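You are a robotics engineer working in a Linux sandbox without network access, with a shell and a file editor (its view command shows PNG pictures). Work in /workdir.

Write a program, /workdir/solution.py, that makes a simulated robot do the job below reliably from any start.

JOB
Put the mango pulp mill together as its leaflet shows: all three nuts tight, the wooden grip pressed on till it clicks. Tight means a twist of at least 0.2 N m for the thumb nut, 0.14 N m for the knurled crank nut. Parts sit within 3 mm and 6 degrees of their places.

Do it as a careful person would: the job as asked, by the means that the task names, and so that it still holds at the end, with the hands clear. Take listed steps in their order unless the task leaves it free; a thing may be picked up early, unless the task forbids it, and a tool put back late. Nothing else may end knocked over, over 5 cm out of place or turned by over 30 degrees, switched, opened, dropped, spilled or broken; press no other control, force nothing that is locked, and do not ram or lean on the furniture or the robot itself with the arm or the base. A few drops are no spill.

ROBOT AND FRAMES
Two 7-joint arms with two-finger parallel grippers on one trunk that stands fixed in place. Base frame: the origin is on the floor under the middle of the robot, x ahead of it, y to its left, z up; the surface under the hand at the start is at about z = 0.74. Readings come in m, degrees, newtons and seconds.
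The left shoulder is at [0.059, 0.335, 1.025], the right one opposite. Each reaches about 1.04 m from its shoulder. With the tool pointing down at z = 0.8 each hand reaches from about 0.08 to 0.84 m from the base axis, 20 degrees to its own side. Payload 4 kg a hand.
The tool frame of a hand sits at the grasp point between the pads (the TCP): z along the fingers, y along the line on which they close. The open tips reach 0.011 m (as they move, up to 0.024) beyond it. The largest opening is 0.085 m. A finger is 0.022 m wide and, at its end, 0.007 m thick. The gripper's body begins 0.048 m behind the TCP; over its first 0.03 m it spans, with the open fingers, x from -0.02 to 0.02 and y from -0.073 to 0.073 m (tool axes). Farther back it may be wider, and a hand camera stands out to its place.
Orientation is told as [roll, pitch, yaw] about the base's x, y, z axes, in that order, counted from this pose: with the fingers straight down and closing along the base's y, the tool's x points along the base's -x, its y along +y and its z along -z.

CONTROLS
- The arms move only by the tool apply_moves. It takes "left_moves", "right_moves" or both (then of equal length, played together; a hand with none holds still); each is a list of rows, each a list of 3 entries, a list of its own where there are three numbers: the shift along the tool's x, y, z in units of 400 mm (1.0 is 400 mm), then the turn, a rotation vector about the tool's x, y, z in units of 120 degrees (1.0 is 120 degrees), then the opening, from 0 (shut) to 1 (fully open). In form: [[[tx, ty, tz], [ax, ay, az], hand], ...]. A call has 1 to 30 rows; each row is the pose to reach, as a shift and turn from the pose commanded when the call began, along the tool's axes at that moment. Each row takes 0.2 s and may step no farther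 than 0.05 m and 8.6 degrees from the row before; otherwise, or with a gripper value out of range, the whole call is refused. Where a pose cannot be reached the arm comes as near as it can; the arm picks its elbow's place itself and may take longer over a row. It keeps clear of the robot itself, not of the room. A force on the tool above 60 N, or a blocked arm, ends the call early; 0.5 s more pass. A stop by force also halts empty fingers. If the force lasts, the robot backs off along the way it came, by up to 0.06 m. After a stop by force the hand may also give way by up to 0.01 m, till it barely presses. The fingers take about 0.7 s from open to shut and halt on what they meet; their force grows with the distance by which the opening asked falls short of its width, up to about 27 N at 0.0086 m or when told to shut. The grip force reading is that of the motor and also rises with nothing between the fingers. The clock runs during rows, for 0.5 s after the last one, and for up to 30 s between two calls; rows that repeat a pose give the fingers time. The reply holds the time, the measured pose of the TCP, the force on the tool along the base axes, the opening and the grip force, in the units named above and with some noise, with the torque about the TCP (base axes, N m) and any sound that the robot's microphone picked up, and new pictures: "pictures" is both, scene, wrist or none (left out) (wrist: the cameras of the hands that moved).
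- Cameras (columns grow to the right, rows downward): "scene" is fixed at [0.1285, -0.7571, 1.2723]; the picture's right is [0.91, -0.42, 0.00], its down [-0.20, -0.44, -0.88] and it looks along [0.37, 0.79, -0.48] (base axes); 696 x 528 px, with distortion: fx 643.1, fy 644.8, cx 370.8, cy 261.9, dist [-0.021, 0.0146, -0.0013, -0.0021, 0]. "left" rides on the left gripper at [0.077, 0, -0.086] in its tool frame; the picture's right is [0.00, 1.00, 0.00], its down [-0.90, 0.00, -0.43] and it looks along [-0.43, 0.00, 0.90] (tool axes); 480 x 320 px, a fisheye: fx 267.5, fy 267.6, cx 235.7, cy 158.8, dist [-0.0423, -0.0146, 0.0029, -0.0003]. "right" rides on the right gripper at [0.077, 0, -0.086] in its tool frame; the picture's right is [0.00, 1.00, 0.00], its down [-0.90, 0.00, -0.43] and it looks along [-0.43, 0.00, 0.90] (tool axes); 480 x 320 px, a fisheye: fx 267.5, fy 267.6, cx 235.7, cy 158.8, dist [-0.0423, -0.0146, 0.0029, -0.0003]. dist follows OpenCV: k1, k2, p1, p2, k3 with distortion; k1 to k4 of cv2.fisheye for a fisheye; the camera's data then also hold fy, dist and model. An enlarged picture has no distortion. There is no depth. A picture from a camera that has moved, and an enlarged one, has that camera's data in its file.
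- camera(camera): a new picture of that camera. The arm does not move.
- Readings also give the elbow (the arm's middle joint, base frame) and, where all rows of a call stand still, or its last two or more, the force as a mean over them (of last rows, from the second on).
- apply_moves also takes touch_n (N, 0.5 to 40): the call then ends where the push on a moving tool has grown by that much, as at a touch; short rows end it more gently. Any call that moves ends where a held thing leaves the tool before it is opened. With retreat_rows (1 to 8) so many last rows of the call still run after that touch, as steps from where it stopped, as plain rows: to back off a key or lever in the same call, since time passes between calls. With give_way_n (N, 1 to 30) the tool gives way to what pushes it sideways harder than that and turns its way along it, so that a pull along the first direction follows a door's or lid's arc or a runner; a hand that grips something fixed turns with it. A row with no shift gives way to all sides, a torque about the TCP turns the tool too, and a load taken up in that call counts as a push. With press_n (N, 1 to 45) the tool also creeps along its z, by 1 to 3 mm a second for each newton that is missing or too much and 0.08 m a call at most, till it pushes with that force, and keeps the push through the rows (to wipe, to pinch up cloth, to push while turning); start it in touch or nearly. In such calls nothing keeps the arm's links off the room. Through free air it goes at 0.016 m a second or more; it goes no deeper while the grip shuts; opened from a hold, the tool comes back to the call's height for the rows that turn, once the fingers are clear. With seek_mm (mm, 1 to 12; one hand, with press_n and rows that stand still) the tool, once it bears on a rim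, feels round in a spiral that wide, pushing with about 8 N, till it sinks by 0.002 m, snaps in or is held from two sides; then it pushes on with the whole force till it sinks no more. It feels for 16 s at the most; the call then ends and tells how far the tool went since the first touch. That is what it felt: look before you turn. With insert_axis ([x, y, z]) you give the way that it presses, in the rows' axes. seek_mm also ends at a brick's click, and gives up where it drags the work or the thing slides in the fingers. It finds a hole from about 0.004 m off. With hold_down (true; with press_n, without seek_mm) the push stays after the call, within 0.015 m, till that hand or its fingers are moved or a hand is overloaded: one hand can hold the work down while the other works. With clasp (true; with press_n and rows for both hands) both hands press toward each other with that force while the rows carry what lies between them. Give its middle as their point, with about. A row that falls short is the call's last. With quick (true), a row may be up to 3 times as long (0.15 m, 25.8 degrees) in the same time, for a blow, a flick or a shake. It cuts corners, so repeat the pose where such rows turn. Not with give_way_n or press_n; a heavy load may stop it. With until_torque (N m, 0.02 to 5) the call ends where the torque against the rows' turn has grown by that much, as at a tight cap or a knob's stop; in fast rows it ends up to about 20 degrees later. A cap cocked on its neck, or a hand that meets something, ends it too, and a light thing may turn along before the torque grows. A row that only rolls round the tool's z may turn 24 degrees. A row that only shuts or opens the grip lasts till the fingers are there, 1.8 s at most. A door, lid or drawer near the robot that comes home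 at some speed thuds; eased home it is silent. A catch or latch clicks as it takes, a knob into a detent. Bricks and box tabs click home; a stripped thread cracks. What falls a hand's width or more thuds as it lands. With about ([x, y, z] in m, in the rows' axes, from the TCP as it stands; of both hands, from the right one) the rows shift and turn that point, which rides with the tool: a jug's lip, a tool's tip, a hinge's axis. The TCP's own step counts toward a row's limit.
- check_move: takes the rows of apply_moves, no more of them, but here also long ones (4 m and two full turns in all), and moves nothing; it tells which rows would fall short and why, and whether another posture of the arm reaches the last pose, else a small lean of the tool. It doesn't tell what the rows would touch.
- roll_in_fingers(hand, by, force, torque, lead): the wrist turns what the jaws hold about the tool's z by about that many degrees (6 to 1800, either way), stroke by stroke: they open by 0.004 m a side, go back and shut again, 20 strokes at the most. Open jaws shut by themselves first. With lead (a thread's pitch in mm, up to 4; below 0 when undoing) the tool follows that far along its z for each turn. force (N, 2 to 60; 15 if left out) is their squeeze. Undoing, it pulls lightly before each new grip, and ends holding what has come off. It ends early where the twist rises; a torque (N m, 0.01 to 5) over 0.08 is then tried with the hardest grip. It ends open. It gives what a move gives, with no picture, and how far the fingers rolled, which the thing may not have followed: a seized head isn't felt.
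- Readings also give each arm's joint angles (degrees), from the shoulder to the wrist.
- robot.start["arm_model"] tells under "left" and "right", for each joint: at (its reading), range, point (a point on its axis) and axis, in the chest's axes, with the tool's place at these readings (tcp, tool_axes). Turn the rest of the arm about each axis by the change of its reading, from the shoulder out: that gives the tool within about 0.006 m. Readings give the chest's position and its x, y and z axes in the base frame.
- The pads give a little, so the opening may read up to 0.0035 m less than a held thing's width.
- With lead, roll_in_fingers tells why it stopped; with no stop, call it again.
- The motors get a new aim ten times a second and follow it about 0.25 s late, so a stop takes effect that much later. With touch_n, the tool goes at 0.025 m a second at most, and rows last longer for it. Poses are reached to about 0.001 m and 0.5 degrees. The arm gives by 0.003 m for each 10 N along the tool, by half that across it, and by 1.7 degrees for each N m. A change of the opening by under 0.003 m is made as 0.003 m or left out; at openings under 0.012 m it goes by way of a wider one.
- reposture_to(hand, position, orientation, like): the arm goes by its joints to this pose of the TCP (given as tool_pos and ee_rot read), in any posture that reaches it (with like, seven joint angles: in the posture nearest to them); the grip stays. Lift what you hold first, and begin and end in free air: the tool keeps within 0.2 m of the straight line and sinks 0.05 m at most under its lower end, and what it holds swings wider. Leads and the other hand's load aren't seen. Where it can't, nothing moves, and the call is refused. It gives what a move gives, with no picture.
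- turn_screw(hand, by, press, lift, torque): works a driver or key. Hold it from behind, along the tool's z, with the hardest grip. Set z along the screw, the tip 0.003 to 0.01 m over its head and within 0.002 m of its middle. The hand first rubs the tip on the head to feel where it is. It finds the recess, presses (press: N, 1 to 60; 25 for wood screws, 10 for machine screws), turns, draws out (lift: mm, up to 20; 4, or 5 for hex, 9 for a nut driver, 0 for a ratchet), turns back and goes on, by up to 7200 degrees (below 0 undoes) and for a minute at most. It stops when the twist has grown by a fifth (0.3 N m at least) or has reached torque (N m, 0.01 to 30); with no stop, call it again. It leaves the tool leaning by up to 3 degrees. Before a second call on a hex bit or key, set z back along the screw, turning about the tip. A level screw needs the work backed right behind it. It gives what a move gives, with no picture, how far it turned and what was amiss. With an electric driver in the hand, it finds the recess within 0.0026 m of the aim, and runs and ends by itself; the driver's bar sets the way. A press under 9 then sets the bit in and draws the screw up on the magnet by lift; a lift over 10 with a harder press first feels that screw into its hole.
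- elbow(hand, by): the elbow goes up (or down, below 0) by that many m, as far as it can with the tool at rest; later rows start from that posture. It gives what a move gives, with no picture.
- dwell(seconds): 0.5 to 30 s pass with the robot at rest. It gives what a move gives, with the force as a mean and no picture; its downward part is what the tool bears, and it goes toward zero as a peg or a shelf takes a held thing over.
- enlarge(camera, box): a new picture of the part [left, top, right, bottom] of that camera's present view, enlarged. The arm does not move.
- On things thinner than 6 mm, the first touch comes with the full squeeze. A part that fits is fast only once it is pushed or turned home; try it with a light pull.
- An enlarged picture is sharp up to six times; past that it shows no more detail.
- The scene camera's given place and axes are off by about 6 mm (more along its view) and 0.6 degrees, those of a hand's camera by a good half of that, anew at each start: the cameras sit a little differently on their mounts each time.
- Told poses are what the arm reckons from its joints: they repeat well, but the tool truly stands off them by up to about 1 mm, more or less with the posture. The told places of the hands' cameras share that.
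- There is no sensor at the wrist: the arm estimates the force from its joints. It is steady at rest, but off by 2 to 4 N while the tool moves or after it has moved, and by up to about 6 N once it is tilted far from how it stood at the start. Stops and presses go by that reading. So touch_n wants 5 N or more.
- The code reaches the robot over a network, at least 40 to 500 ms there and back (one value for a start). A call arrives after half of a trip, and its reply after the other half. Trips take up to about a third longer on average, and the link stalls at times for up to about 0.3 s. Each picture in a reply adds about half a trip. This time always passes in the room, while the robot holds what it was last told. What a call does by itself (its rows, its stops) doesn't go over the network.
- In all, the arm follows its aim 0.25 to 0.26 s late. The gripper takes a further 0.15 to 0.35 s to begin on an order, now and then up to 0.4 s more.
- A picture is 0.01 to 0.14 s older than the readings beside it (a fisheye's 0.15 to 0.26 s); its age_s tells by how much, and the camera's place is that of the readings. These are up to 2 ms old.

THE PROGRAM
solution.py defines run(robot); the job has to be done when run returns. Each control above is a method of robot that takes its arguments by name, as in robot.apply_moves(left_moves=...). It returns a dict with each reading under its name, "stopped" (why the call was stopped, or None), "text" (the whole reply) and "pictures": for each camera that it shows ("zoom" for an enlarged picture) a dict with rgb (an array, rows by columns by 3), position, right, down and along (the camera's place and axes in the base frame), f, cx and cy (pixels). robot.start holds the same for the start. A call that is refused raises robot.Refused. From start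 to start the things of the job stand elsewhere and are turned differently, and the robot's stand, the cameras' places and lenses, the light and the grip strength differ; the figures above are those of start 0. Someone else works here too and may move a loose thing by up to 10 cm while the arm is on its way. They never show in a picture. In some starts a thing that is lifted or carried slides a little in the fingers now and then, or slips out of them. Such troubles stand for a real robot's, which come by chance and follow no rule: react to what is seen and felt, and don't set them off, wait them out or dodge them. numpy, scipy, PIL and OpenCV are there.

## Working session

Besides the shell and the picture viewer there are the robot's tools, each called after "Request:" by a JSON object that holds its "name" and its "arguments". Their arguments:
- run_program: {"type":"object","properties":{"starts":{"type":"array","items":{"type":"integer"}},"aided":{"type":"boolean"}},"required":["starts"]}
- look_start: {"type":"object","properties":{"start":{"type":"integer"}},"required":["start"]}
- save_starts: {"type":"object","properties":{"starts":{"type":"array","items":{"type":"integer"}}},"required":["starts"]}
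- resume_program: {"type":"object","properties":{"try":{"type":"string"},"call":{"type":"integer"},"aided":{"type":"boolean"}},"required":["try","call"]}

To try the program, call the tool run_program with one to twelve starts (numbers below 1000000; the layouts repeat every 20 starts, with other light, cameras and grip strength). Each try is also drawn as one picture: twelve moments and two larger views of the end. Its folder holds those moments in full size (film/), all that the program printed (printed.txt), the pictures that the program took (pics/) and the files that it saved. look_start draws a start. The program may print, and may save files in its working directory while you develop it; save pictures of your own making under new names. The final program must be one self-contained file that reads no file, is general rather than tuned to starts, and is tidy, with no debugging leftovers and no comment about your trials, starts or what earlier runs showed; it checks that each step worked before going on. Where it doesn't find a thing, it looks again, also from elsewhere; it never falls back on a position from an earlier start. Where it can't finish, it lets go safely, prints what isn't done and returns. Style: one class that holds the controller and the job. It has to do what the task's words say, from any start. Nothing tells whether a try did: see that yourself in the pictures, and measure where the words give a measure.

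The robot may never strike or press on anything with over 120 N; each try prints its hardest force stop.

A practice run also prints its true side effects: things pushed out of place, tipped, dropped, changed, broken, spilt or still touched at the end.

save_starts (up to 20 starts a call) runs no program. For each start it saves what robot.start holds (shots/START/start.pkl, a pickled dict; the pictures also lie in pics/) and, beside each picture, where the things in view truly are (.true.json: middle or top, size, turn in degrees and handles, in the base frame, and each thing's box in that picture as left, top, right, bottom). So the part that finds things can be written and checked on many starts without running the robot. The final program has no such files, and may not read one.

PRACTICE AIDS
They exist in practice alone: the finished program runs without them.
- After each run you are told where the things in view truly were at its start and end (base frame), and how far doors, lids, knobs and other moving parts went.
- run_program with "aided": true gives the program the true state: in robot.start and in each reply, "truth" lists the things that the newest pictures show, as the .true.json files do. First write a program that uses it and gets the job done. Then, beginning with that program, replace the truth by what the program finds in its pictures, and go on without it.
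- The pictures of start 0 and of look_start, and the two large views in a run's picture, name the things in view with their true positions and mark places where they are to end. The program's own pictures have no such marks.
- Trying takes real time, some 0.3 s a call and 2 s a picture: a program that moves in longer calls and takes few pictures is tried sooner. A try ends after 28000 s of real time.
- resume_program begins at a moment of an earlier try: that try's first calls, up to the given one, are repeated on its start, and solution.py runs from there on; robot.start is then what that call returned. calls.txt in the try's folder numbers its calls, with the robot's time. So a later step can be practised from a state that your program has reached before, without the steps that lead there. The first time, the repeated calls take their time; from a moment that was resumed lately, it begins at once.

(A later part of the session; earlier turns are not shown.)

View /workdir/runs/031_start64/film.png

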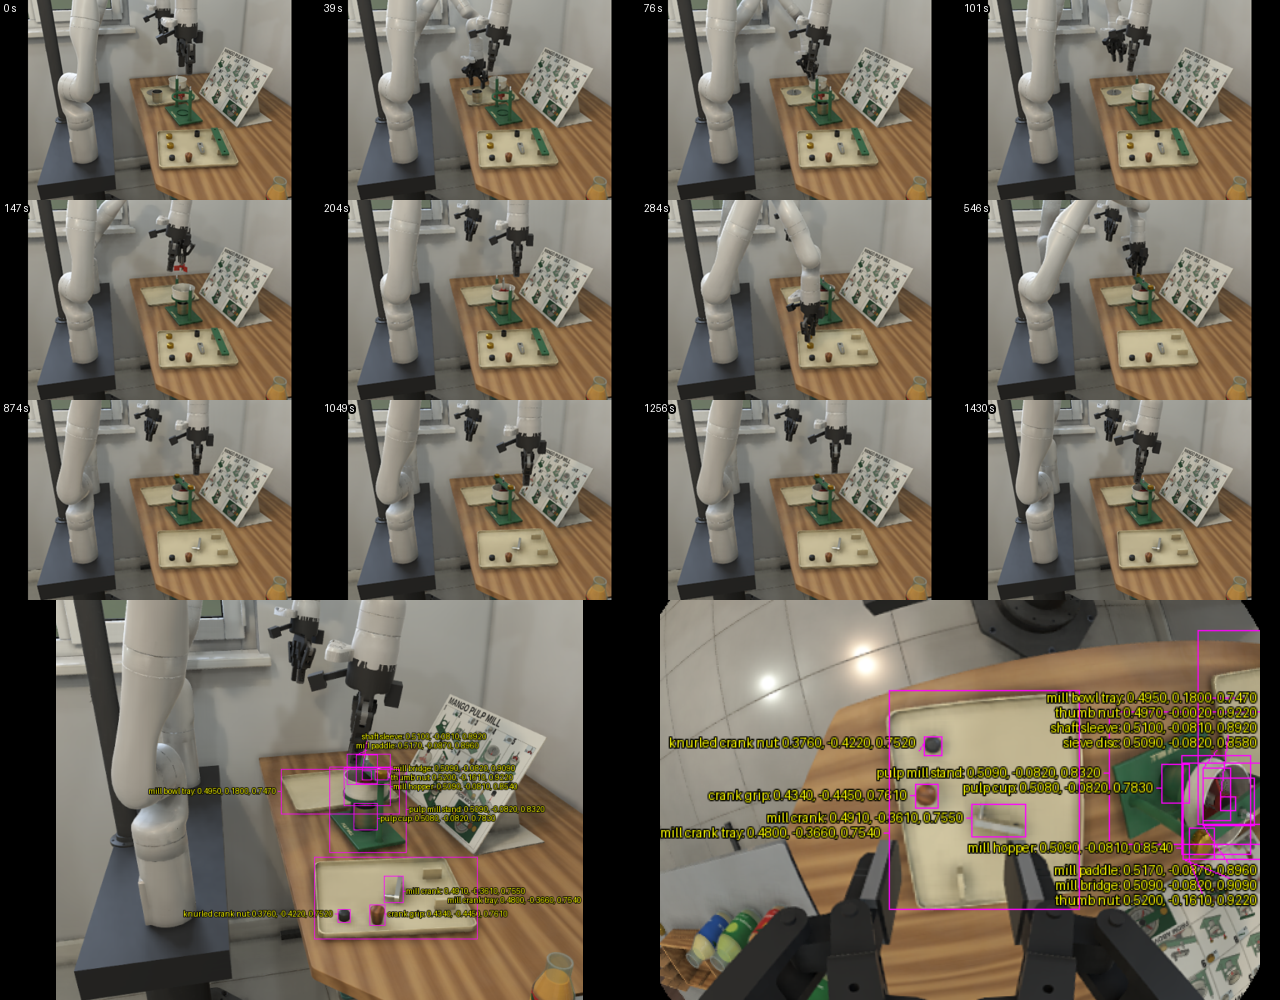

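View /workdir/runs/031_start66/film.png

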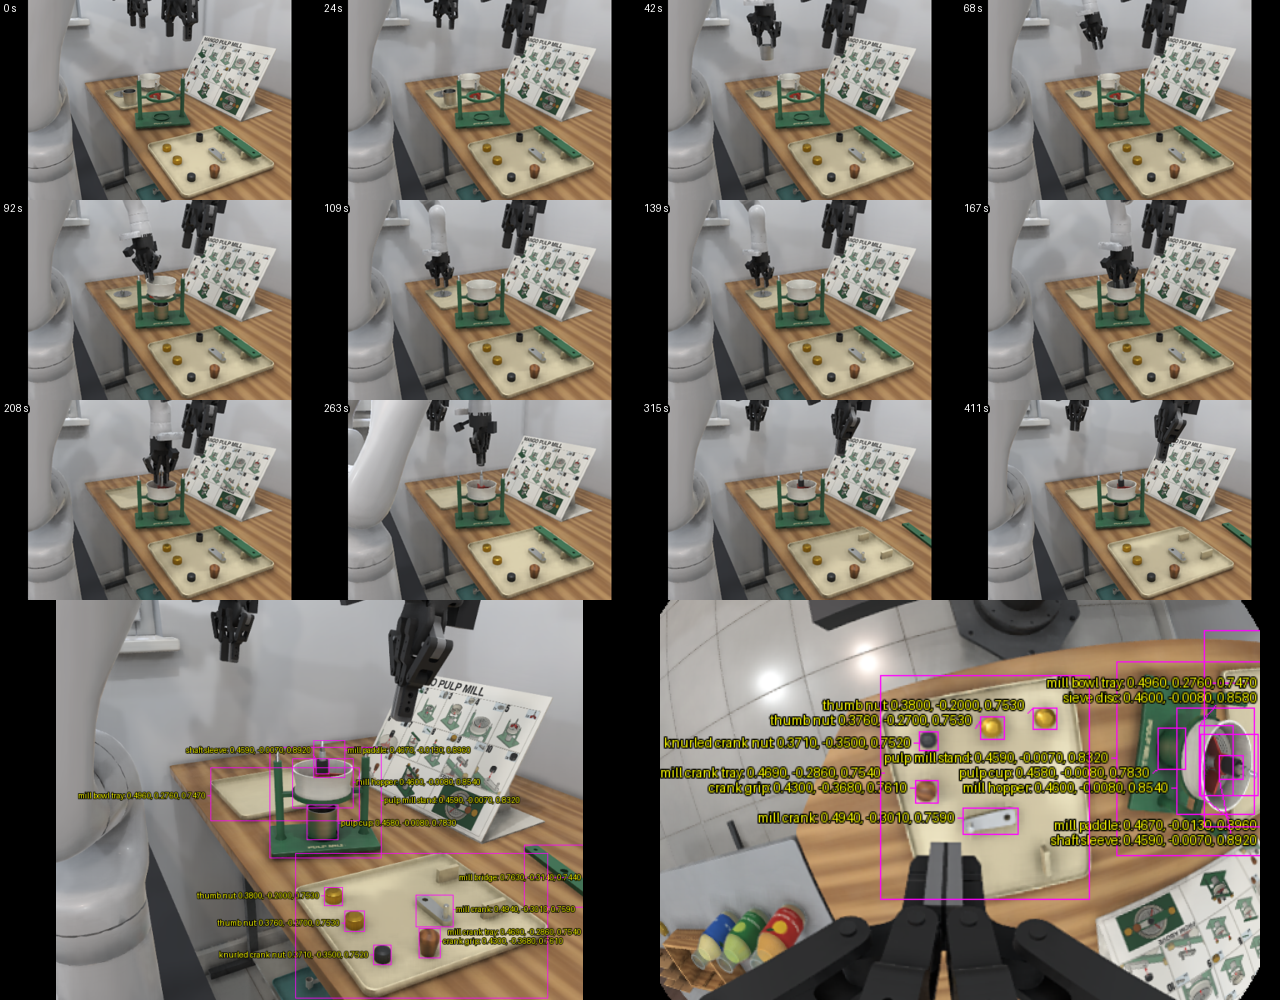

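```bash
cd /workdir; cat src/b_parts.py src/c_eyes.py
```

```text
# The parts, each with its foot at z = 0, and the heights at which they sit in the stand.
TABLE, TRAY = 740.0, 744.0
POST_X, POST_TOP, STUD_TOP = 80.0, 165.0, 184.0
CUP_SEAT, HOPPER_SEAT, SIEVE_SEAT, PADDLE_SEAT = 14.0, 79.1, 109.6, 113.9
BRIDGE_TOP, CRANK_SEAT, CRANK_TOP = 173.0, 180.0, 189.0
HUB_TOP, SHOULDER, SHAFT_TOP = 26.5, 66.0, 86.0
PIN_X, PIN_LENGTH, COUNTERBORE = 50.0, 21.0, 5.0
PIN_FOOT = (PIN_X, 0.0, CRANK_TOP - CRANK_SEAT)
TOPPLED = 38.0  # a part that leans more than this is stood up before it is used
LEFT, RIGHT = 'left', 'right'
SIDE = {LEFT: 1, RIGHT: -1}


def stud(bottom, top, at=(0, 0)):
    return Lathe([(0, bottom), (3, bottom), (3, top - 1.6), (1.95, top), (0, top)], at)


def mirrored(half):
    return half + [(x, -y) for x, y in half[::-1]]


def green(r, g, b):
    return np.clip((g / (r + 4) - 1.15) * 5, 0, 1) * np.clip((g / (b + 1) - 0.85) * 8, 0, 1)


def red(r, g, b):
    return np.clip((r / (g + 4) - 1.5) * 3, 0, 1) * np.clip((b / (g + 1) - 0.6) * 6, 0, 1)


def brass(r, g, b):
    return np.clip((g / (b + 4) - 1.7) * 2, 0, 1) * np.clip((g / (r + 1) - 0.62) * 10, 0, 1)


def brown(r, g, b):
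    return np.clip((r / (g + 2) - 1.1) * 6, 0, 1) * np.clip((r / (b + 2) - 1.1) * 4, 0, 1)


def black(r, g, b):
    return np.clip((105 - np.maximum(r, g)) / 25, 0, 1) * np.clip((1.4 - np.maximum(r, g) / (np.minimum(r, b) + 3)) * 6, 0, 1)


def grey(r, g, b):
    return np.clip((1.45 - np.maximum(r, g) / (np.minimum(r, b) + 3)) * 4, 0, 1) * np.clip((g - 25) / 25, 0, 1)


def bored(radius, depth, profile):
    """A round part with a chamfered blind bore in its foot."""
    return [Lathe([(0, depth), (radius, depth), (radius, 1), (radius + 1, 0), *profile])]


class Part:
    """What a part looks like and how it is held.

    face is the height of the outline by which it is first spotted, colour rates a pixel as its own,
    and period is the turn after which it looks the same (0 for a round part). The hand's fingertips
    meet it at pinch, where it is width wide and its wall leans by lean. After a fall it may lie
    at one of the tilts in lies, and is then pinched at the height waist.
    """

    def __init__(self, name, solids, face, colour, hand, pinch, width, period=0, lean=0.0, rest=TRAY, lies=(), waist=0.0):
        self.name, self.solids, self.face, self.colour, self.period = name, solids, face, colour, period
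        self.hand, self.pinch, self.width, self.lean, self.rest = hand, np.array(pinch, float), width, lean, rest
        self.lies, self.waist, self.middle = lies, waist, face / 2 * UP
        self.height = max(solid.high[2] for solid in solids)
        self.radius = np.abs(corners(solids)[:, :2]).max()

    def lowest(self, pose):
        return skin_of([(self.solids, pose)])[:, 2].min()

    def laid(self, pose, place):
        """The part turned as at pose, with its middle over place and its lowest point at place's height."""
        return pose.shifted(place - np.r_[pose(self.middle)[:2], self.lowest(pose)])

    def bearing(self, pose):
        """The heading that the tool has to keep to, one way round or the other, or None if any will do."""
        if TOPPLED < pose.tilt < 160:
            return np.degrees(np.arctan2(pose.R[1, 2], pose.R[0, 2]))
        return pose.yaw if self.period >= 180 and self.hand else None

    def grasp(self, pose, yaw, pitch=0.0):
        """The tool's pose that pinches the part at pose, near this yaw and leaning by pitch."""
        if self.bearing(pose) is not None:
            yaw += wrap(self.bearing(pose) - yaw, 180)
        if pose.tilt > TOPPLED:
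            tips = Pose.tool(pose(self.waist * UP), yaw, pitch).nudged([0, self.pinch[1], 4, 0, 0, 0])
        else:
            facing = pose.nudged([0, 0, 0, 0, 0, wrap(yaw - pose.yaw)])
            place = (pose if self.period == 360 else facing)(self.pinch)
            tips = Pose(place, facing.R) @ Pose.tool((0, 0, 0), 0, pitch, self.lean)
        tool = tips.nudged([0, 0, -tip_reach(self.width), 0, 0, 0])
        return tool.shifted(max(0, self.lowest(pose) + 0.8 - lowest_tip(tool, self.width)) * UP)


STAND = Part('stand', [
    box(-99.3, 99.3, -59.3, 59.3, 6, 13.7), Lathe([(28.3, 14), (30.3, 14), (30.3, 19), (28.3, 19)]),
    Lathe([(47.3, 99), (56, 99), (56, 107), (47.3, 107)]),
    *(Lathe([(0, 22), (7.4, 22), (7.4, POST_TOP), (0, POST_TOP)], (x, 0)) for x in (-POST_X, POST_X)),
    *(stud(POST_TOP, STUD_TOP, (x, 0)) for x in (-POST_X, POST_X))],
    13.7, green, None, (0, 51.6, 94), 8.7, period=180, rest=TABLE)
CUP = Part('cup', [Lathe([(0, 0), (25.9, 0), (29, 58), (25.9, 58), (23, 3), (0, 3)])],
           58, grey, LEFT, (0, 0, 48), 57.6, lies=(10, 87, 180), waist=40)
HOPPER = Part('hopper', [Lathe([(14, 0), (17, 0), (46, 19), (46, 27), (52, 27), (49.4, 39), (55, 70), (51.8, 70),
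                                (44.9, 32), (44.9, 30.5), (39, 30.5), (39, 20)])],
              70, grey, LEFT, (0, 50.2, 52), 4.4, lean=-10, lies=(14, 31, 86), waist=60)
SIEVE = Part('sieve', [Lathe([(0, 0), (43.9, 0), (43.9, 3), (10, 3), (10, 17), (5.8, 17), (4, 14.5), (4, 3), (0, 3)])],
             3, grey, LEFT, (0, 0, 5.5), 19.8, lies=(8,))
PADDLE = Part('paddle', [
    Lathe([(0, 0), (1.5, 0), (3.6, 3), (3.6, 17), (12.9, 17), (12.9, HUB_TOP), (6, HUB_TOP), (6, SHOULDER - 0.7),
           (5.3, SHOULDER), (0, SHOULDER)]),
    Prism(hole(0, 4.65, 6, 30)[::-1], SHOULDER, 73.8), stud(73.8, SHAFT_TOP),
    *(box(12.3, 39.8, -1.9, 1.9, 0, 24.5, 120 * k) for k in range(3))],
    24.5, red, LEFT, (0, 0, 36), 12, period=120, lies=(-10, 10, -107), waist=48)
SLEEVE = Part('sleeve', [Lathe([(6.6, 0), (11, 0), (11, 23), (7.8, 23), (6.6, 21)])],
              23, black, RIGHT, (0, 0, 8), 22, lies=(90,), waist=13)
BRIDGE = Part('bridge', [Prism(mirrored([(-95, -14), (95, -14)]), 0, 8,
                               [hole(-POST_X, 3.7), hole(0, 6.9), hole(POST_X, 3.7)])],
              8, green, RIGHT, (0, 0, 0.8), 28, period=180, rest=TRAY + 24, lies=(0, 10))
THUMB_NUT = Part('thumb nut', bored(3.2, 12, [(13.15, 0), (13.15, 11.4), (12.9, 14.4), (7, 17.5), (0, 18)]),
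                 14.4, brass, RIGHT, (0, 0, 3), 26.6, lies=(90, 180), waist=8)
CRANK = Part('crank', [
    Prism(mirrored([(-11, -5), (-10.3, -8), (-8.2, -10.2), (-5, -11), (11, -11), (53.5, -8.3), (57, -7), (59.3, -4.3),
                    (60, -1.5)]), 0, 9, [hole(0, 5.04, 6, 30)]),
    Lathe([(0, 9), (4, 9), (4, 29), (3, 30), (0, 30)], (PIN_X, 0))],
    9, grey, RIGHT, (2, 0, 1.5), 23, period=360, lies=(-9, 9))
CRANK_NUT = Part('crank nut', bored(3.2, 12, [(10.6, 0), (10.6, 10.5), (10.3, 13.5), (6, 16.5), (0, 17)]),
                 13.7, black, RIGHT, (0, 0, 3), 21.8, lies=(90, 180), waist=8)
GRIP = Part('grip', bored(4.3, 21, [(9.1, 0), (13.45, 22.5), (13.2, 29.4), (7, 33.5), (0, 34)]),
            29.4, brown, RIGHT, (0, 0, 14), 26.8, lies=(79, 180), waist=24)
PARTS = [CUP, HOPPER, SIEVE, PADDLE, SLEEVE, BRIDGE, THUMB_NUT, THUMB_NUT, CRANK, CRANK_NUT, GRIP]
FRAME = [STAND, HOPPER, BRIDGE, THUMB_NUT]
LOOK_ALIKE = [SLEEVE, CRANK_NUT, GRIP]
STUD_END = [stud(-10.5, 0)]


def match_outline(part, field, tint, cell):
    """How well the standing part matches at each cell of a top view, and at which yaw."""
    edges = np.vstack([solid.edges(1e5 * UP) for solid in part.solids])
    edges = edges[(np.abs(edges[:, 2] - part.face) < 2.5) & (np.abs(edges[:, 5]) < 0.1)]
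    half = int(np.linalg.norm(edges[:, :2], axis=1).max() / cell) + 2
    ticks = np.arange(-half, half + 1) * cell
    patch = np.stack([*np.meshgrid(ticks, ticks), np.full((len(ticks),) * 2, part.face - 1.0)], -1).reshape(-1, 3)
    best, best_yaw = np.zeros_like(tint), np.zeros_like(tint)
    for yaw in np.arange(0, part.period or 1, np.degrees(2 / half)):
        turn = Pose.upright((0, 0, 0), yaw)
        column, row = np.round(turn(edges[:, :3])[:, :2] / cell).astype(int).T + half
        double = 2 * (np.arctan2(edges[:, 4], edges[:, 3]) + np.radians(yaw + 90))
        score = 0
        for k, wave in enumerate((np.cos, np.sin)):
            kernel = np.zeros((len(ticks),) * 2, np.float32)
            np.add.at(kernel, (row, column), wave(double) / len(edges))
            score = score + cv2.filter2D(field[..., k], -1, kernel, borderType=cv2.BORDER_CONSTANT)
        local = turn.inv()(patch)
        body = np.any([s.holds(local) & (s.low[2] < part.face - 1 < s.high[2]) for s in part.solids], 0)
        kernel = (body / body.sum()).reshape(len(ticks), -1).astype(np.float32)
        score = score * cv2.filter2D(tint, -1, kernel, borderType=cv2.BORDER_CONSTANT)
        best_yaw[score > best] = yaw
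        best = np.maximum(best, score)
    return best, best_yaw


def match_blot(part, field, tint, cell):
    """How clearly a blot of the part's colour, with edges all round it, shows at each cell of a top view."""
    size = min(part.radius, 40) / cell
    edges = cv2.GaussianBlur(np.linalg.norm(field, axis=2), (0, 0), 0.7 * size)
    straight = np.linalg.norm(cv2.GaussianBlur(field, (0, 0), 0.7 * size), axis=2)
    colour = cv2.GaussianBlur(tint, (0, 0), 0.4 * size) - 0.8 * cv2.GaussianBlur(tint, (0, 0), 1.5 * size)
    return 20 * colour * (edges - straight), np.zeros_like(tint)


def spot(view, part, taken=(), match=match_outline):
    """The likeliest places of part on the table in a wide view, best first; taken lists bodies to pass over."""
    cell, height = max(1.5, part.radius / 30), part.rest + part.face
    rows, columns = view.rgb.shape[:2]
    frame = view.on_plane(np.array([(0, 0), (0, rows), (columns, 0), (columns, rows)]), height)
    xs, ys = (np.arange(max(frame[:, k].min(), low), min(frame[:, k].max(), high), cell)
              for k, (low, high) in enumerate(((150, 900), (-650, 650))))
    pixels = view.project(np.stack([*np.meshgrid(xs, ys), np.full((len(ys), len(xs)), height)], -1))
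    image = view.colours(pixels, max(0.5, round(0.4 * cell * view.scale(view.on_plane(view.centre, TABLE)), 1)))
    usable = view.shows(pixels)
    for solids, pose in taken:
        outline = (view.on_plane(view.project(pose(corners(solids))), height)[:, :2] - (xs[0], ys[0])) / cell
        usable &= cv2.fillConvexPoly(np.zeros(usable.shape, np.uint8), cv2.convexHull(outline.astype(np.int32)), 1) == 0
    gx, gy = (cv2.Sobel(image, cv2.CV_32F, *order, scale=1 / 8) for order in ((1, 0), (0, 1)))
    field = np.stack([(gx * gx - gy * gy).sum(2), (2 * gx * gy).sum(2)], -1)
    strength = (np.linalg.norm(field, axis=2) + 1e-6) ** 0.5
    field *= (usable * np.tanh(strength / (0.04 * image.mean(2) + 2)) / strength ** 2)[..., None].astype(np.float32)
    score, yaws = match(part, field, (part.colour(*np.moveaxis(image, 2, 0)) * usable).astype(np.float32), cell)
    places, least = [], max(0.1, 0.4 * score.max())
    while len(places) < 4 and score.max() > least:
        row, column = np.unravel_index(score.argmax(), score.shape)
        places.append(Pose.upright((xs[column], ys[row], part.rest), yaws[row, column]))
        cv2.circle(score, (int(column), int(row)), int(max(18, 0.8 * part.radius) / cell), 0, -1)
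    return places


def fit_standing(view, part, pose, span, others):
    near = slide_search(view, part.solids, pose, span, others, turns=np.arange(-6, 7, 2) if part.period else [0])
    return fit_edges([view], part.solids, near, [3, 3, 2, 0, 0, 3 * bool(part.period)], others)


def fit_fallen(view, part, pose, span, others):
    """The best fit of the part within span of pose, among the ways in which it can stand or lie."""
    place = np.r_[pose(part.middle)[:2], part.lowest(pose)]
    step = np.clip(np.degrees(5 / max(part.radius, part.height / 2)), 3, 15)
    standing = fit_standing(view, part, part.laid(Pose.upright((0, 0, 0), pose.yaw), place), span, others)
    fits = []
    for tilt in part.lies:
        laid = part.laid(Pose().nudged([0, 0, 0, 0, tilt, 0]), place)
        for turns in np.array_split(np.arange(0, 360, step), 2) if tilt != 180 else [[0]]:
            near = slide_search(view, part.solids, laid, span, others, turns=turns, centre=place)
            fits.append(fit_edges([view], part.solids, near, [2, 2, 2, 6, 6, 6 * bool(part.period)], others,
                                  pivot=part.middle, reaches=(4, 2.5, 1.6, 1.0, 0.6, 0.4)))
        if tilt == 180 and fits[-1].support > 0.6 and shows_bore(view, fits[-1].pose):
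            return fits[-1]
    best = max(fits, key=lambda fit: fit.support)
    return best if best.support > standing.support + 0.06 else standing


def shows_bore(view, pose):
    """Whether the middle of the part's foot is darker than the ring about it."""
    middle, ring = (view.colours(view.project(pose([polar(radius, angle) for angle in range(0, 360, 30)]))).mean()
                    for radius in (1.2, 5.6))
    return middle < 0.72 * ring


def lettering(view, stand, bodies):
    """How much more white shows on the plate by the stand's -y edge than by its +y edge."""
    strip = np.stack(np.meshgrid(np.arange(-35, 36), np.arange(45, 53), [14.0]), -1).reshape(-1, 3)
    white = []
    for side in (-1, 1):
        points = stand(strip * [1, side, 1])
        pixels = view.project(points)
        seen = view.shows(pixels) & ~is_hidden(points, view.camera.p, [view.gripper, *bodies])
        r, g, _ = view.colours(pixels[seen]).T
        white.append(np.mean(r > 0.8 * g) - 0.12 if len(r) > 60 else 0.0)
    return white[0] - white[1]


def camera_pose(picture):
    """The camera's pose as a picture tells it."""
    u, _, v = np.linalg.svd(np.array([picture['right'], picture['down'], picture['along']]).T)
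    return Pose(np.array(picture['position']) * 1000, u @ v)


def fit_mount(picture, mount, opening):
    """Where a hand camera truly sits on its tool, from a picture of the open gripper; mount is the told place."""
    view = View(picture, mount, Pose(), opening)
    rows = gripper_outline(opening)
    pixels, normals = view.lay(rows, Pose())
    shifts = np.stack(np.meshgrid(*[np.arange(-8, 8.1, 0.8)] * 3), -1).reshape(-1, 3)
    trial = view.project(rows[::2, :3] - shifts[:, None])
    outside, inside = (view.colours(trial + way * normals[::2], 1.5).mean(-1) + 3 for way in (4, -4))
    q = np.r_[shifts[np.tanh(2 * np.log(outside / inside)).mean(1).argmax()] @ mount.R, np.zeros(4)]

    def misses(values):
        view.camera = mount.nudged(values)
        return ((view.project(rows[:, :3]) - found) * normals).sum(1) + values[6]

    for reach in (8, 5, 3, 2.5):
        view.camera = mount.nudged(q)
        pixels, normals = view.lay(rows, Pose())
        offsets = np.arange(-reach - 0.5, reach + 0.6, 0.25)
        profile = view.colours(pixels[:, None] + offsets[:, None] * normals[:, None]).mean(-1)
        rise = np.maximum(profile[:, 4:] - profile[:, :-4], 0) + 1e-3
        peak = np.maximum(rise - 0.6 * rise.max(1, keepdims=True), 0)
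        found = pixels + (peak @ offsets[2:-2] / peak.sum(1))[:, None] * normals
        weight = np.minimum(1, rise.max(1) / 8)
        q = least_squares(lambda v: np.r_[misses(v) * weight / 0.3, v / [3, 3, 3, 0.35, 0.35, 0.35, 0.15]], q, loss='soft_l1').x
    return Fit(mount.nudged(q), np.mean((np.abs(misses(q)) < 0.8) & (weight > 0.4)), len(rows))
```

```bash
cd /workdir; cat src/a_geom.py
```

```text
"""Puts the mango pulp mill together as its leaflet shows.

Lengths are in mm and angles in degrees, except where the robot is spoken to.
Every part is found by fitting the edges of a solid model of it to a hand camera's picture.
"""
from contextlib import contextmanager, suppress
from functools import cached_property

import cv2
import numpy as np
from scipy.optimize import least_squares
from scipy.spatial.transform import Rotation

UP = np.array([0.0, 0.0, 1.0])
FINGERS_DOWN = np.diag([-1.0, 1.0, -1.0])


def wrap(angle, period=360.0):
    return (angle + period / 2) % period - period / 2


def unit(v):
    return v / (np.linalg.norm(v, axis=-1, keepdims=True) + 1e-12)


def polar(radius, angle, z=0.0):
    return np.array([radius * np.cos(np.radians(angle)), radius * np.sin(np.radians(angle)), z])


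class Pose:
    """A rigid placement: axes R (columns) and origin p."""

    def __init__(self, p=(0, 0, 0), R=None):
        self.p = np.array(p, float)
        self.R = np.eye(3) if R is None else np.array(R, float)

    @staticmethod
    def upright(p, yaw=0.0):
        return Pose(p, Rotation.from_euler('z', yaw, degrees=True).as_matrix())

    @staticmethod
    def tool(p, yaw=0.0, pitch=0.0, roll=0.0):
        """A tool pose, its angles counted as the robot tells them."""
        return Pose(p, Rotation.from_euler('xyz', [roll, pitch, yaw], degrees=True).as_matrix() @ FINGERS_DOWN)

    def __matmul__(self, other):
        return Pose(self(other.p), self.R @ other.R)

    def __call__(self, points):
        return np.asarray(points, float) @ self.R.T + self.p

    def inv(self):
        return Pose(-self.p @ self.R, self.R.T)

    def shifted(self, by):
        return Pose(self.p + by, self.R)

    def nudged(self, q, pivot=(0, 0, 0)):
        """Shifted by q[:3] along, and turned by q[3:] about, its own axes through pivot."""
        turn = Rotation.from_rotvec(q[3:6], degrees=True).as_matrix()
        return self @ Pose(np.add(q[:3], pivot) - turn @ pivot, turn)

    def spun(self, angle, centre):
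        """Turned about the vertical through centre."""
        return Pose.upright(centre, angle) @ self.shifted(-np.asarray(centre, float))

    @property
    def yaw(self):
        """The heading of the y axis less a quarter turn, which serves for tools and parts alike."""
        return np.degrees(np.arctan2(-self.R[0, 1], self.R[1, 1]))

    @property
    def tilt(self):
        return np.degrees(np.arccos(np.clip(self.R[2, 2], -1, 1)))


def in_polygon(u, v, polygon):
    inside = np.zeros(u.shape, bool)
    for (u0, v0), (u1, v1) in zip(polygon, np.roll(polygon, -1, 0)):
        if v0 != v1:
            inside ^= ((v0 > v) != (v1 > v)) & (u < u0 + (v - v0) * (u1 - u0) / (v1 - v0))
    return inside


def line_samples(a, b, outward, spacing=1.5, most=20):
    """Rows of point, tangent and outward direction along a straight edge."""
    a, b = np.asarray(a, float), np.asarray(b, float)
    n = int(np.clip(round(np.linalg.norm(b - a) / spacing), 1, most))
    points = a + ((np.arange(n) + 0.5) / n)[:, None] * (b - a)
    return np.hstack([points, np.tile(np.r_[unit(b - a), unit(np.asarray(outward, float))], (n, 1))])


class Lathe:
    """A solid of revolution about a vertical axis; its (radius, z) profile runs anticlockwise."""

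    def __init__(self, profile, at=(0, 0)):
        self.profile = np.array(profile, float)
        self.at = np.array([*at, 0.0])
        reach, heights = self.profile[:, 0].max(), self.profile[:, 1]
        self.low = self.at + [-reach, -reach, heights.min()]
        self.high = self.at + [reach, reach, heights.max()]

    def shifted(self, by):
        return Lathe(self.profile + (0, by[2]), (self.at + by)[:2])

    def holds(self, points):
        points = points - self.at
        return in_polygon(np.hypot(points[:, 0], points[:, 1]), points[:, 2], self.profile)

    @cached_property
    def skin(self):
        """Points spread over the surface."""
        rings = np.vstack([np.linspace(a, b, int(np.linalg.norm(b - a) / 9) + 2)
                           for a, b in zip(self.profile, self.profile[1:])])
        return self.at + [polar(r, angle, z) for r, z in np.unique(rings, axis=0)
                          for angle in np.linspace(0, 360, 4 * int(r / 4 + 2), endpoint=False)]

    def edges(self, eye):
        """Samples of the outlines and sharp creases that face the eye."""
        eye = eye - self.at
        step = np.roll(self.profile, -1, 0) - self.profile
        normals = unit(np.c_[step[:, 1], -step[:, 0]])
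        rows = []
        for i, (r, z) in enumerate(self.profile):
            if r > 0:
                angle = np.linspace(0, 2 * np.pi, int(np.clip(r * 4, 20, 72)), endpoint=False)
                radial = np.c_[np.cos(angle), np.sin(angle), 0 * angle]
                points = r * radial + z * UP
                faces = [normals[k, 0] * radial + normals[k, 1] * UP for k in (i - 1, i)]
                front = [((eye - points) * face).sum(1) > 0 for face in faces]
                convex = step[i - 1, 0] * step[i, 1] > step[i - 1, 1] * step[i, 0]
                sharp = normals[i - 1] @ normals[i] < 0.75
                keep = (convex & (front[0] != front[1])) | (sharp & front[0] & front[1])
                rows.append(np.c_[points, np.cross(UP, radial), unit(faces[0] + faces[1])][keep])
            (dr, dz), (nr, nz) = step[i], normals[i]
            if dz > 0.5:
                cosine = (r + dr * (eye[2] - z) / dz) / (np.hypot(*eye[:2]) + 1e-9)
                for side in (-1, 1) if abs(cosine) < 1 else ():
                    radial = polar(1, np.degrees(np.arctan2(eye[1], eye[0]) + side * np.arccos(cosine)))
                    rows.append(line_samples(r * radial + z * UP, (r + dr) * radial + (z + dz) * UP,
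                                             nr * radial + nz * UP))
        rows = np.vstack(rows)
        rows[:, :3] += self.at
        return rows


class Prism:
    """A flat solid between two heights; its outline runs anticlockwise and its holes clockwise."""

    def __init__(self, outline, bottom, top, holes=()):
        self.loops = [np.array(loop, float) for loop in (outline, *holes)]
        self.low = np.r_[self.loops[0].min(0), bottom]
        self.high = np.r_[self.loops[0].max(0), top]

    def shifted(self, by):
        outline, *holes = (loop + by[:2] for loop in self.loops)
        return Prism(outline, self.low[2] + by[2], self.high[2] + by[2], holes)

    def holds(self, points):
        return np.logical_xor.reduce([in_polygon(points[:, 0], points[:, 1], loop) for loop in self.loops])

    @cached_property
    def skin(self):
        loop = self.loops[0]
        rim = np.vstack([np.linspace(a, b, int(np.linalg.norm(b - a) / 7) + 1, endpoint=False)
                         for a, b in zip(loop, np.roll(loop, -1, 0))])
        return np.vstack([np.c_[rim, np.full(len(rim), z)] for z in (self.low[2], self.high[2])])

    def edges(self, eye):
        rows = []
        bottom, top = self.low[2], self.high[2]
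        for loop in self.loops:
            ahead = np.roll(loop, -1, 0)
            normals = unit(np.c_[(ahead - loop)[:, 1], (loop - ahead)[:, 0], np.zeros(len(loop))])
            front = ((eye[:2] - loop) * normals[:, :2]).sum(1) > 0
            for i, (a, b) in enumerate(zip(loop, ahead)):
                for z, way in ((top, 1), (bottom, -1)):
                    if front[i] or (eye[2] - z) * way > 0:
                        rows.append(line_samples([*a, z], [*b, z], normals[i] + way * UP, most=30))
                if front[i] != front[i - 1] and loop is self.loops[0]:
                    rows.append(line_samples([*a, bottom], [*a, top], normals[i] + normals[i - 1]))
        return np.vstack(rows)


def box(x0, x1, y0, y1, z0, z1, yaw=0.0):
    outline = Pose.upright((0, 0, 0), yaw)([(x0, y0, 0), (x1, y0, 0), (x1, y1, 0), (x0, y1, 0)])
    return Prism(outline[:, :2], z0, z1)


def hole(x, radius, sides=20, phase=0.0):
    return [polar(radius, phase - 360 * k / sides)[:2] + (x, 0) for k in range(sides)]


def corners(solids):
    return np.vstack([np.stack(np.meshgrid(*zip(solid.low, solid.high)), -1).reshape(-1, 3) for solid in solids])


def skin_of(bodies):
    """Points spread over bodies, a list of (solids, pose)."""
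    return np.vstack([pose(solid.skin) for solids, pose in bodies for solid in solids])


def is_hidden(points, eye, bodies):
    """Which points are hidden from the eye by bodies."""
    distance = np.linalg.norm(eye - points, axis=1)
    steps = np.r_[np.arange(0.8, 20, 1.2), np.arange(20, 120, 2.5), np.arange(120, distance.max(initial=0), 4.5)]
    ahead = points[:, None] + steps[:, None] * unit(eye - points)[:, None]
    clear = steps < distance[:, None] - 25
    hidden = np.zeros(len(points), bool)
    for solids, pose in bodies:
        local = pose.inv()(ahead)
        for solid in solids:
            rows, columns = np.nonzero(clear & (local > solid.low).all(2) & (local < solid.high).all(2))
            hidden[rows[solid.holds(local[rows, columns])]] = True
    return hidden


def visible_edges(solids, pose, eye, others=()):
    """Edge samples of solids at pose, in their own frame, that neither they nor others hide."""
    rows = np.vstack([solid.edges(pose.inv()(eye)) for solid in solids])
    return rows[~is_hidden(pose(rows[:, :3] + 0.35 * rows[:, 6:]), eye, [(solids, pose), *others])]


def tip_reach(opening):
    """How far the fingertips stand beyond the TCP at this opening."""
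    return -30.4 + 0.97 * np.sqrt(57.15 ** 2 - (opening / 2 - 5) ** 2)


def gripper_solids(opening):
    tip, half = tip_reach(opening), opening / 2
    solids = [box(-16, 16, -38, 38, -120, -49)]
    for side in (-1, 1):
        for x, y0, y1, z0, z1 in ((12, -0.6, 9, tip - 38, tip + 0.8), (9, 6, 15, tip - 38, tip - 6),
                                  (15, 1, 24, tip - 50, tip - 36), (21, 2, 40, -120, tip - 50)):
            solids.append(box(-x, x, *sorted((side * (half + y0), side * (half + y1))), z0, z1))
    return solids


CAMERA_AND_WRIST = [box(-58, 98, -25, 25, -300, -64), box(-45, 45, -45, 45, -300, -85)]


def clearance(tool, opening, points):
    """The least gap between the hand, with its camera and wrist, and some points."""
    local = tool.inv()(points)
    local = local[(np.abs(local[:, :2]) < 115).all(1)]
    return min(np.linalg.norm(local - np.clip(local, solid.low, solid.high), axis=1).min(initial=99)
               for solid in gripper_solids(opening) + CAMERA_AND_WRIST)


def lowest_tip(tool, opening):
    return tool([(x, y, tip_reach(opening)) for x in (-11, 11) for y in (-opening / 2 - 7, opening / 2 + 7)])[:, 2].min()


def gripper_outline(opening):
    """Edge samples of the open pads and the palm as the hand's own camera sees them, in the tool frame."""
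    tip, rows = tip_reach(opening), []
    for s in (-1, 1):
        y = s * opening / 2
        for a, b, outward, spacing in (((-11, y, tip - 33), (-11, y, tip - 6), (-1, 0, 0), 1.7),
                                       ((-6, y, tip), (6, y, tip), UP, 1.5),
                                       ((9.86, y + s * 1.3, tip - 2), (9.86, y + s * 5.2, tip - 2), UP, 0.5),
                                       ((14.29, s * 8.3, -50.44), (14.29, s * 13.5, -50.44), UP, 0.5),
                                       ((14.29, s * 1.3, -52.08), (14.29, s * 6.2, -50.74), UP, 0.5),
                                       ((14.29, s * 14.43, -51), (14.29, s * 14.43, -52.3), (0, s, 0), 0.2)):
            rows.append(line_samples(a, b, outward, spacing))
    return np.vstack(rows)


class View:
    """An undistorted picture, the pose of the camera that took it, and the gripper that shows in it."""

    def __init__(self, picture, camera, tool, opening):
        self.rgb = picture['rgb'].astype(np.float32)
        self.f, self.centre = picture['f'], np.array([picture['cx'], picture['cy']])
        self.camera, self.tool = camera, tool
        self.gripper = (gripper_solids(opening), tool)
        self.smooth = {}

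    def project(self, points):
        v = (points - self.camera.p) @ self.camera.R
        return v[..., :2] / np.maximum(v[..., 2:], 1) * self.f + self.centre

    def on_plane(self, pixels, z):
        rays = np.concatenate([(pixels - self.centre) / self.f, np.ones_like(pixels[..., :1])], -1) @ self.camera.R.T
        return self.camera.p + rays * (z - self.camera.p[2]) / np.minimum(rays[..., 2:], -0.05)

    def along_sight(self, point, rise):
        """The shift that raises a point by rise and leaves it at its pixel."""
        sight = point - self.camera.p
        return sight * rise / sight[2]

    def shows(self, pixels, margin=3):
        return (pixels > margin).all(-1) & (pixels < np.array(self.rgb.shape[1::-1]) - 1 - margin).all(-1)

    def scale(self, point):
        """Pixels for each mm at this point."""
        return self.f / max(20.0, (point - self.camera.p) @ self.camera.R[:, 2])

    def colours(self, pixels, blur=0.8):
        if blur not in self.smooth:
            self.smooth[blur] = cv2.GaussianBlur(self.rgb, (0, 0), blur)
        flat = pixels.reshape(-1, 2).astype(np.float32)
        padded = np.resize(flat, (len(flat) // 1024 + 1, 1024, 2)) if len(flat) else np.zeros((1, 1, 2), np.float32)
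        found = cv2.remap(self.smooth[blur], padded, None, cv2.INTER_LINEAR, borderMode=cv2.BORDER_REPLICATE)
        return found.reshape(-1, 3)[:len(flat)].reshape(*pixels.shape[:-1], 3)

    def lay(self, rows, pose):
        """Pixels of edge samples, and the edges' outward normals there."""
        pixels = self.project(pose(rows[:, :3]))
        along = unit(self.project(pose(rows[:, :3] + 0.1 * rows[:, 3:6])) - pixels)
        normals = np.c_[-along[:, 1], along[:, 0]]
        outward = self.project(pose(rows[:, :3] + 0.1 * rows[:, 6:])) - pixels
        return pixels, normals * np.where((outward * normals).sum(1) < 0, -1, 1)[:, None]

    def contrast(self, pixels, normals, gap):
        """How clearly an edge runs across normals at these pixels, from 0 to 1."""
        blur = round(max(0.8, gap * 0.6), 1)
        across = np.c_[-normals[..., 1], normals[..., 0]]
        a, b, c, d = (self.colours(pixels + gap * way, blur) for way in (normals, -normals, across, -across))
        step = np.abs(a - b).mean(-1) - 0.7 * np.abs(c - d).mean(-1)
        return np.tanh(np.maximum(step, 0) / (0.1 * (a + b).mean(-1) + 3)) * self.shows(pixels)

    def nearest_edges(self, pixels, normals, reach):
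        """Offsets along normals of the likeliest edge within reach of each pixel, and its weight."""
        offsets = np.arange(-np.ceil(reach) - 1, np.ceil(reach) + 1.1, 0.5)
        along = np.c_[-normals[:, 1], normals[:, 0]]
        line = pixels[:, None] + offsets[:, None] * normals[:, None]
        profile = np.mean([self.colours(line + k * along[:, None]) for k in (-1.5, 0, 1.5)], 0)
        slope = np.linalg.norm(profile[:, 2:] - profile[:, :-2], axis=2)
        slope /= 0.02 * profile.mean((1, 2))[:, None] + 1.2
        before, here, after = slope[:, :-2], slope[:, 1:-1], slope[:, 2:]
        offsets = offsets[2:-2]
        merit = (here >= before) * (here > after) * (here > 1) * here ** 0.7 * np.exp(-(offsets / reach) ** 2)
        rows, best = np.arange(len(pixels)), merit.argmax(1)
        a, b, c = before[rows, best], here[rows, best], after[rows, best]
        found = offsets[best] + 0.25 * (a - c) / np.minimum(a - 2 * b + c, -1e-6)
        weight = (merit[rows, best] > 0) * np.minimum(1, b / 4) * self.shows(pixels)
        return np.clip(found, -reach - 1, reach + 1), weight


class Fit:
    """A fitted pose; support is the share of the model's visible edges that the picture bears out."""

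    def __init__(self, pose, support, count):
        self.pose, self.support, self.count = pose, support, count


def edge_score(view, solids, pose, others=()):
    """How clearly the edges of solids at pose show in the view, within about a mm."""
    rows = visible_edges(solids, pose, view.camera.p, [view.gripper, *others])
    return view.contrast(*view.lay(rows, pose), max(1.2, view.scale(pose.p))).sum() / (len(rows) + 1)


def slide_search(view, solids, pose, span, others=(), ways=np.eye(3)[:2], turns=(0.0,), centre=None):
    """The pose whose edges match best: within span along ways, and spun about centre by one of turns."""
    scale = view.scale(pose.p)
    step = max(span / 14, 1.2 / scale)
    ticks = np.arange(-np.floor(span / step), np.floor(span / step) + 1) * step
    shifts = np.stack(np.meshgrid(*[ticks] * len(ways)), -1).reshape(-1, len(ways)) @ ways
    best = (-1.0, pose)
    for turn in turns:
        turned = pose.spun(turn, pose.p if centre is None else centre)
        rows = visible_edges(solids, turned, view.camera.p, [view.gripper, *others])
        rows = rows[view.shows(view.project(turned(rows[:, :3])))]
        if len(rows) < 8:
            continue
        rows = rows[::len(rows) // 160 + 1]
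        normals = np.tile(view.lay(rows, turned)[1], (len(shifts), 1))
        pixels = view.project(turned(rows[:, :3]) + shifts[:, None]).reshape(-1, 2)
        score = view.contrast(pixels, normals, max(1.2, 0.6 * step * scale)).reshape(len(shifts), -1).mean(1)
        if score.max() > best[0]:
            best = (score.max(), turned.shifted(shifts[score.argmax()]))
    return best[1]


def fit_edges(views, solids, pose, spread, others=(), pivot=(0, 0, 0), reaches=(1.6, 1.0, 0.6, 0.4), prior=None):
    """Fits solids to the edges in views, starting from pose.

    spread tells how far each of the three shifts and three turns may differ from prior; 0 fixes it.
    """
    prior = prior or pose
    free = np.array(spread) > 0
    stiffness = 4 / np.array(spread, float)[free] ** 2
    offset = prior.inv() @ pose
    q = np.r_[offset(pivot) - pivot, Rotation.from_matrix(offset.R).as_rotvec(degrees=True)]

    def misses(values):
        at = prior.nudged(values, pivot)
        return np.concatenate([((view.project(at(points)) - found) * normals).sum(1) / tolerance
                               for view, points, found, normals, tolerance in matches])

    for reach in reaches:
        matches, weights = [], np.zeros(0)
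        for view in views:
            rows = visible_edges(solids, pose, view.camera.p, [view.gripper, *others])
            rows = rows[view.shows(view.project(pose(rows[:, :3])))]
            if len(rows):
                pixels, normals = view.lay(rows, pose)
                width = max(2.0, reach * view.scale(pose(rows[:, :3].mean(0))))
                offsets, weight = view.nearest_edges(pixels, normals, width)
                matches.append((view, rows[:, :3], pixels + offsets[:, None] * normals, normals, 0.35 * width))
                weights = np.r_[weights, weight]
        if not matches:
            return Fit(pose, 0.0, 0)
        miss = misses(q)
        slopes = np.array([(misses(q + 0.01 * way) - miss) / 0.01 for way in np.eye(6)])[free]
        for _ in range(8):
            pulls = slopes * weights / (1 + miss ** 2)
            step = -np.linalg.solve(pulls @ slopes.T + np.diag(stiffness), pulls @ miss + stiffness * q[free])
            q[free] += step
            miss = miss + step @ slopes
        pose = prior.nudged(q, pivot)
    return Fit(pose, np.mean((np.abs(miss) < 1.8) & (weights > 0.25)), len(miss))
```

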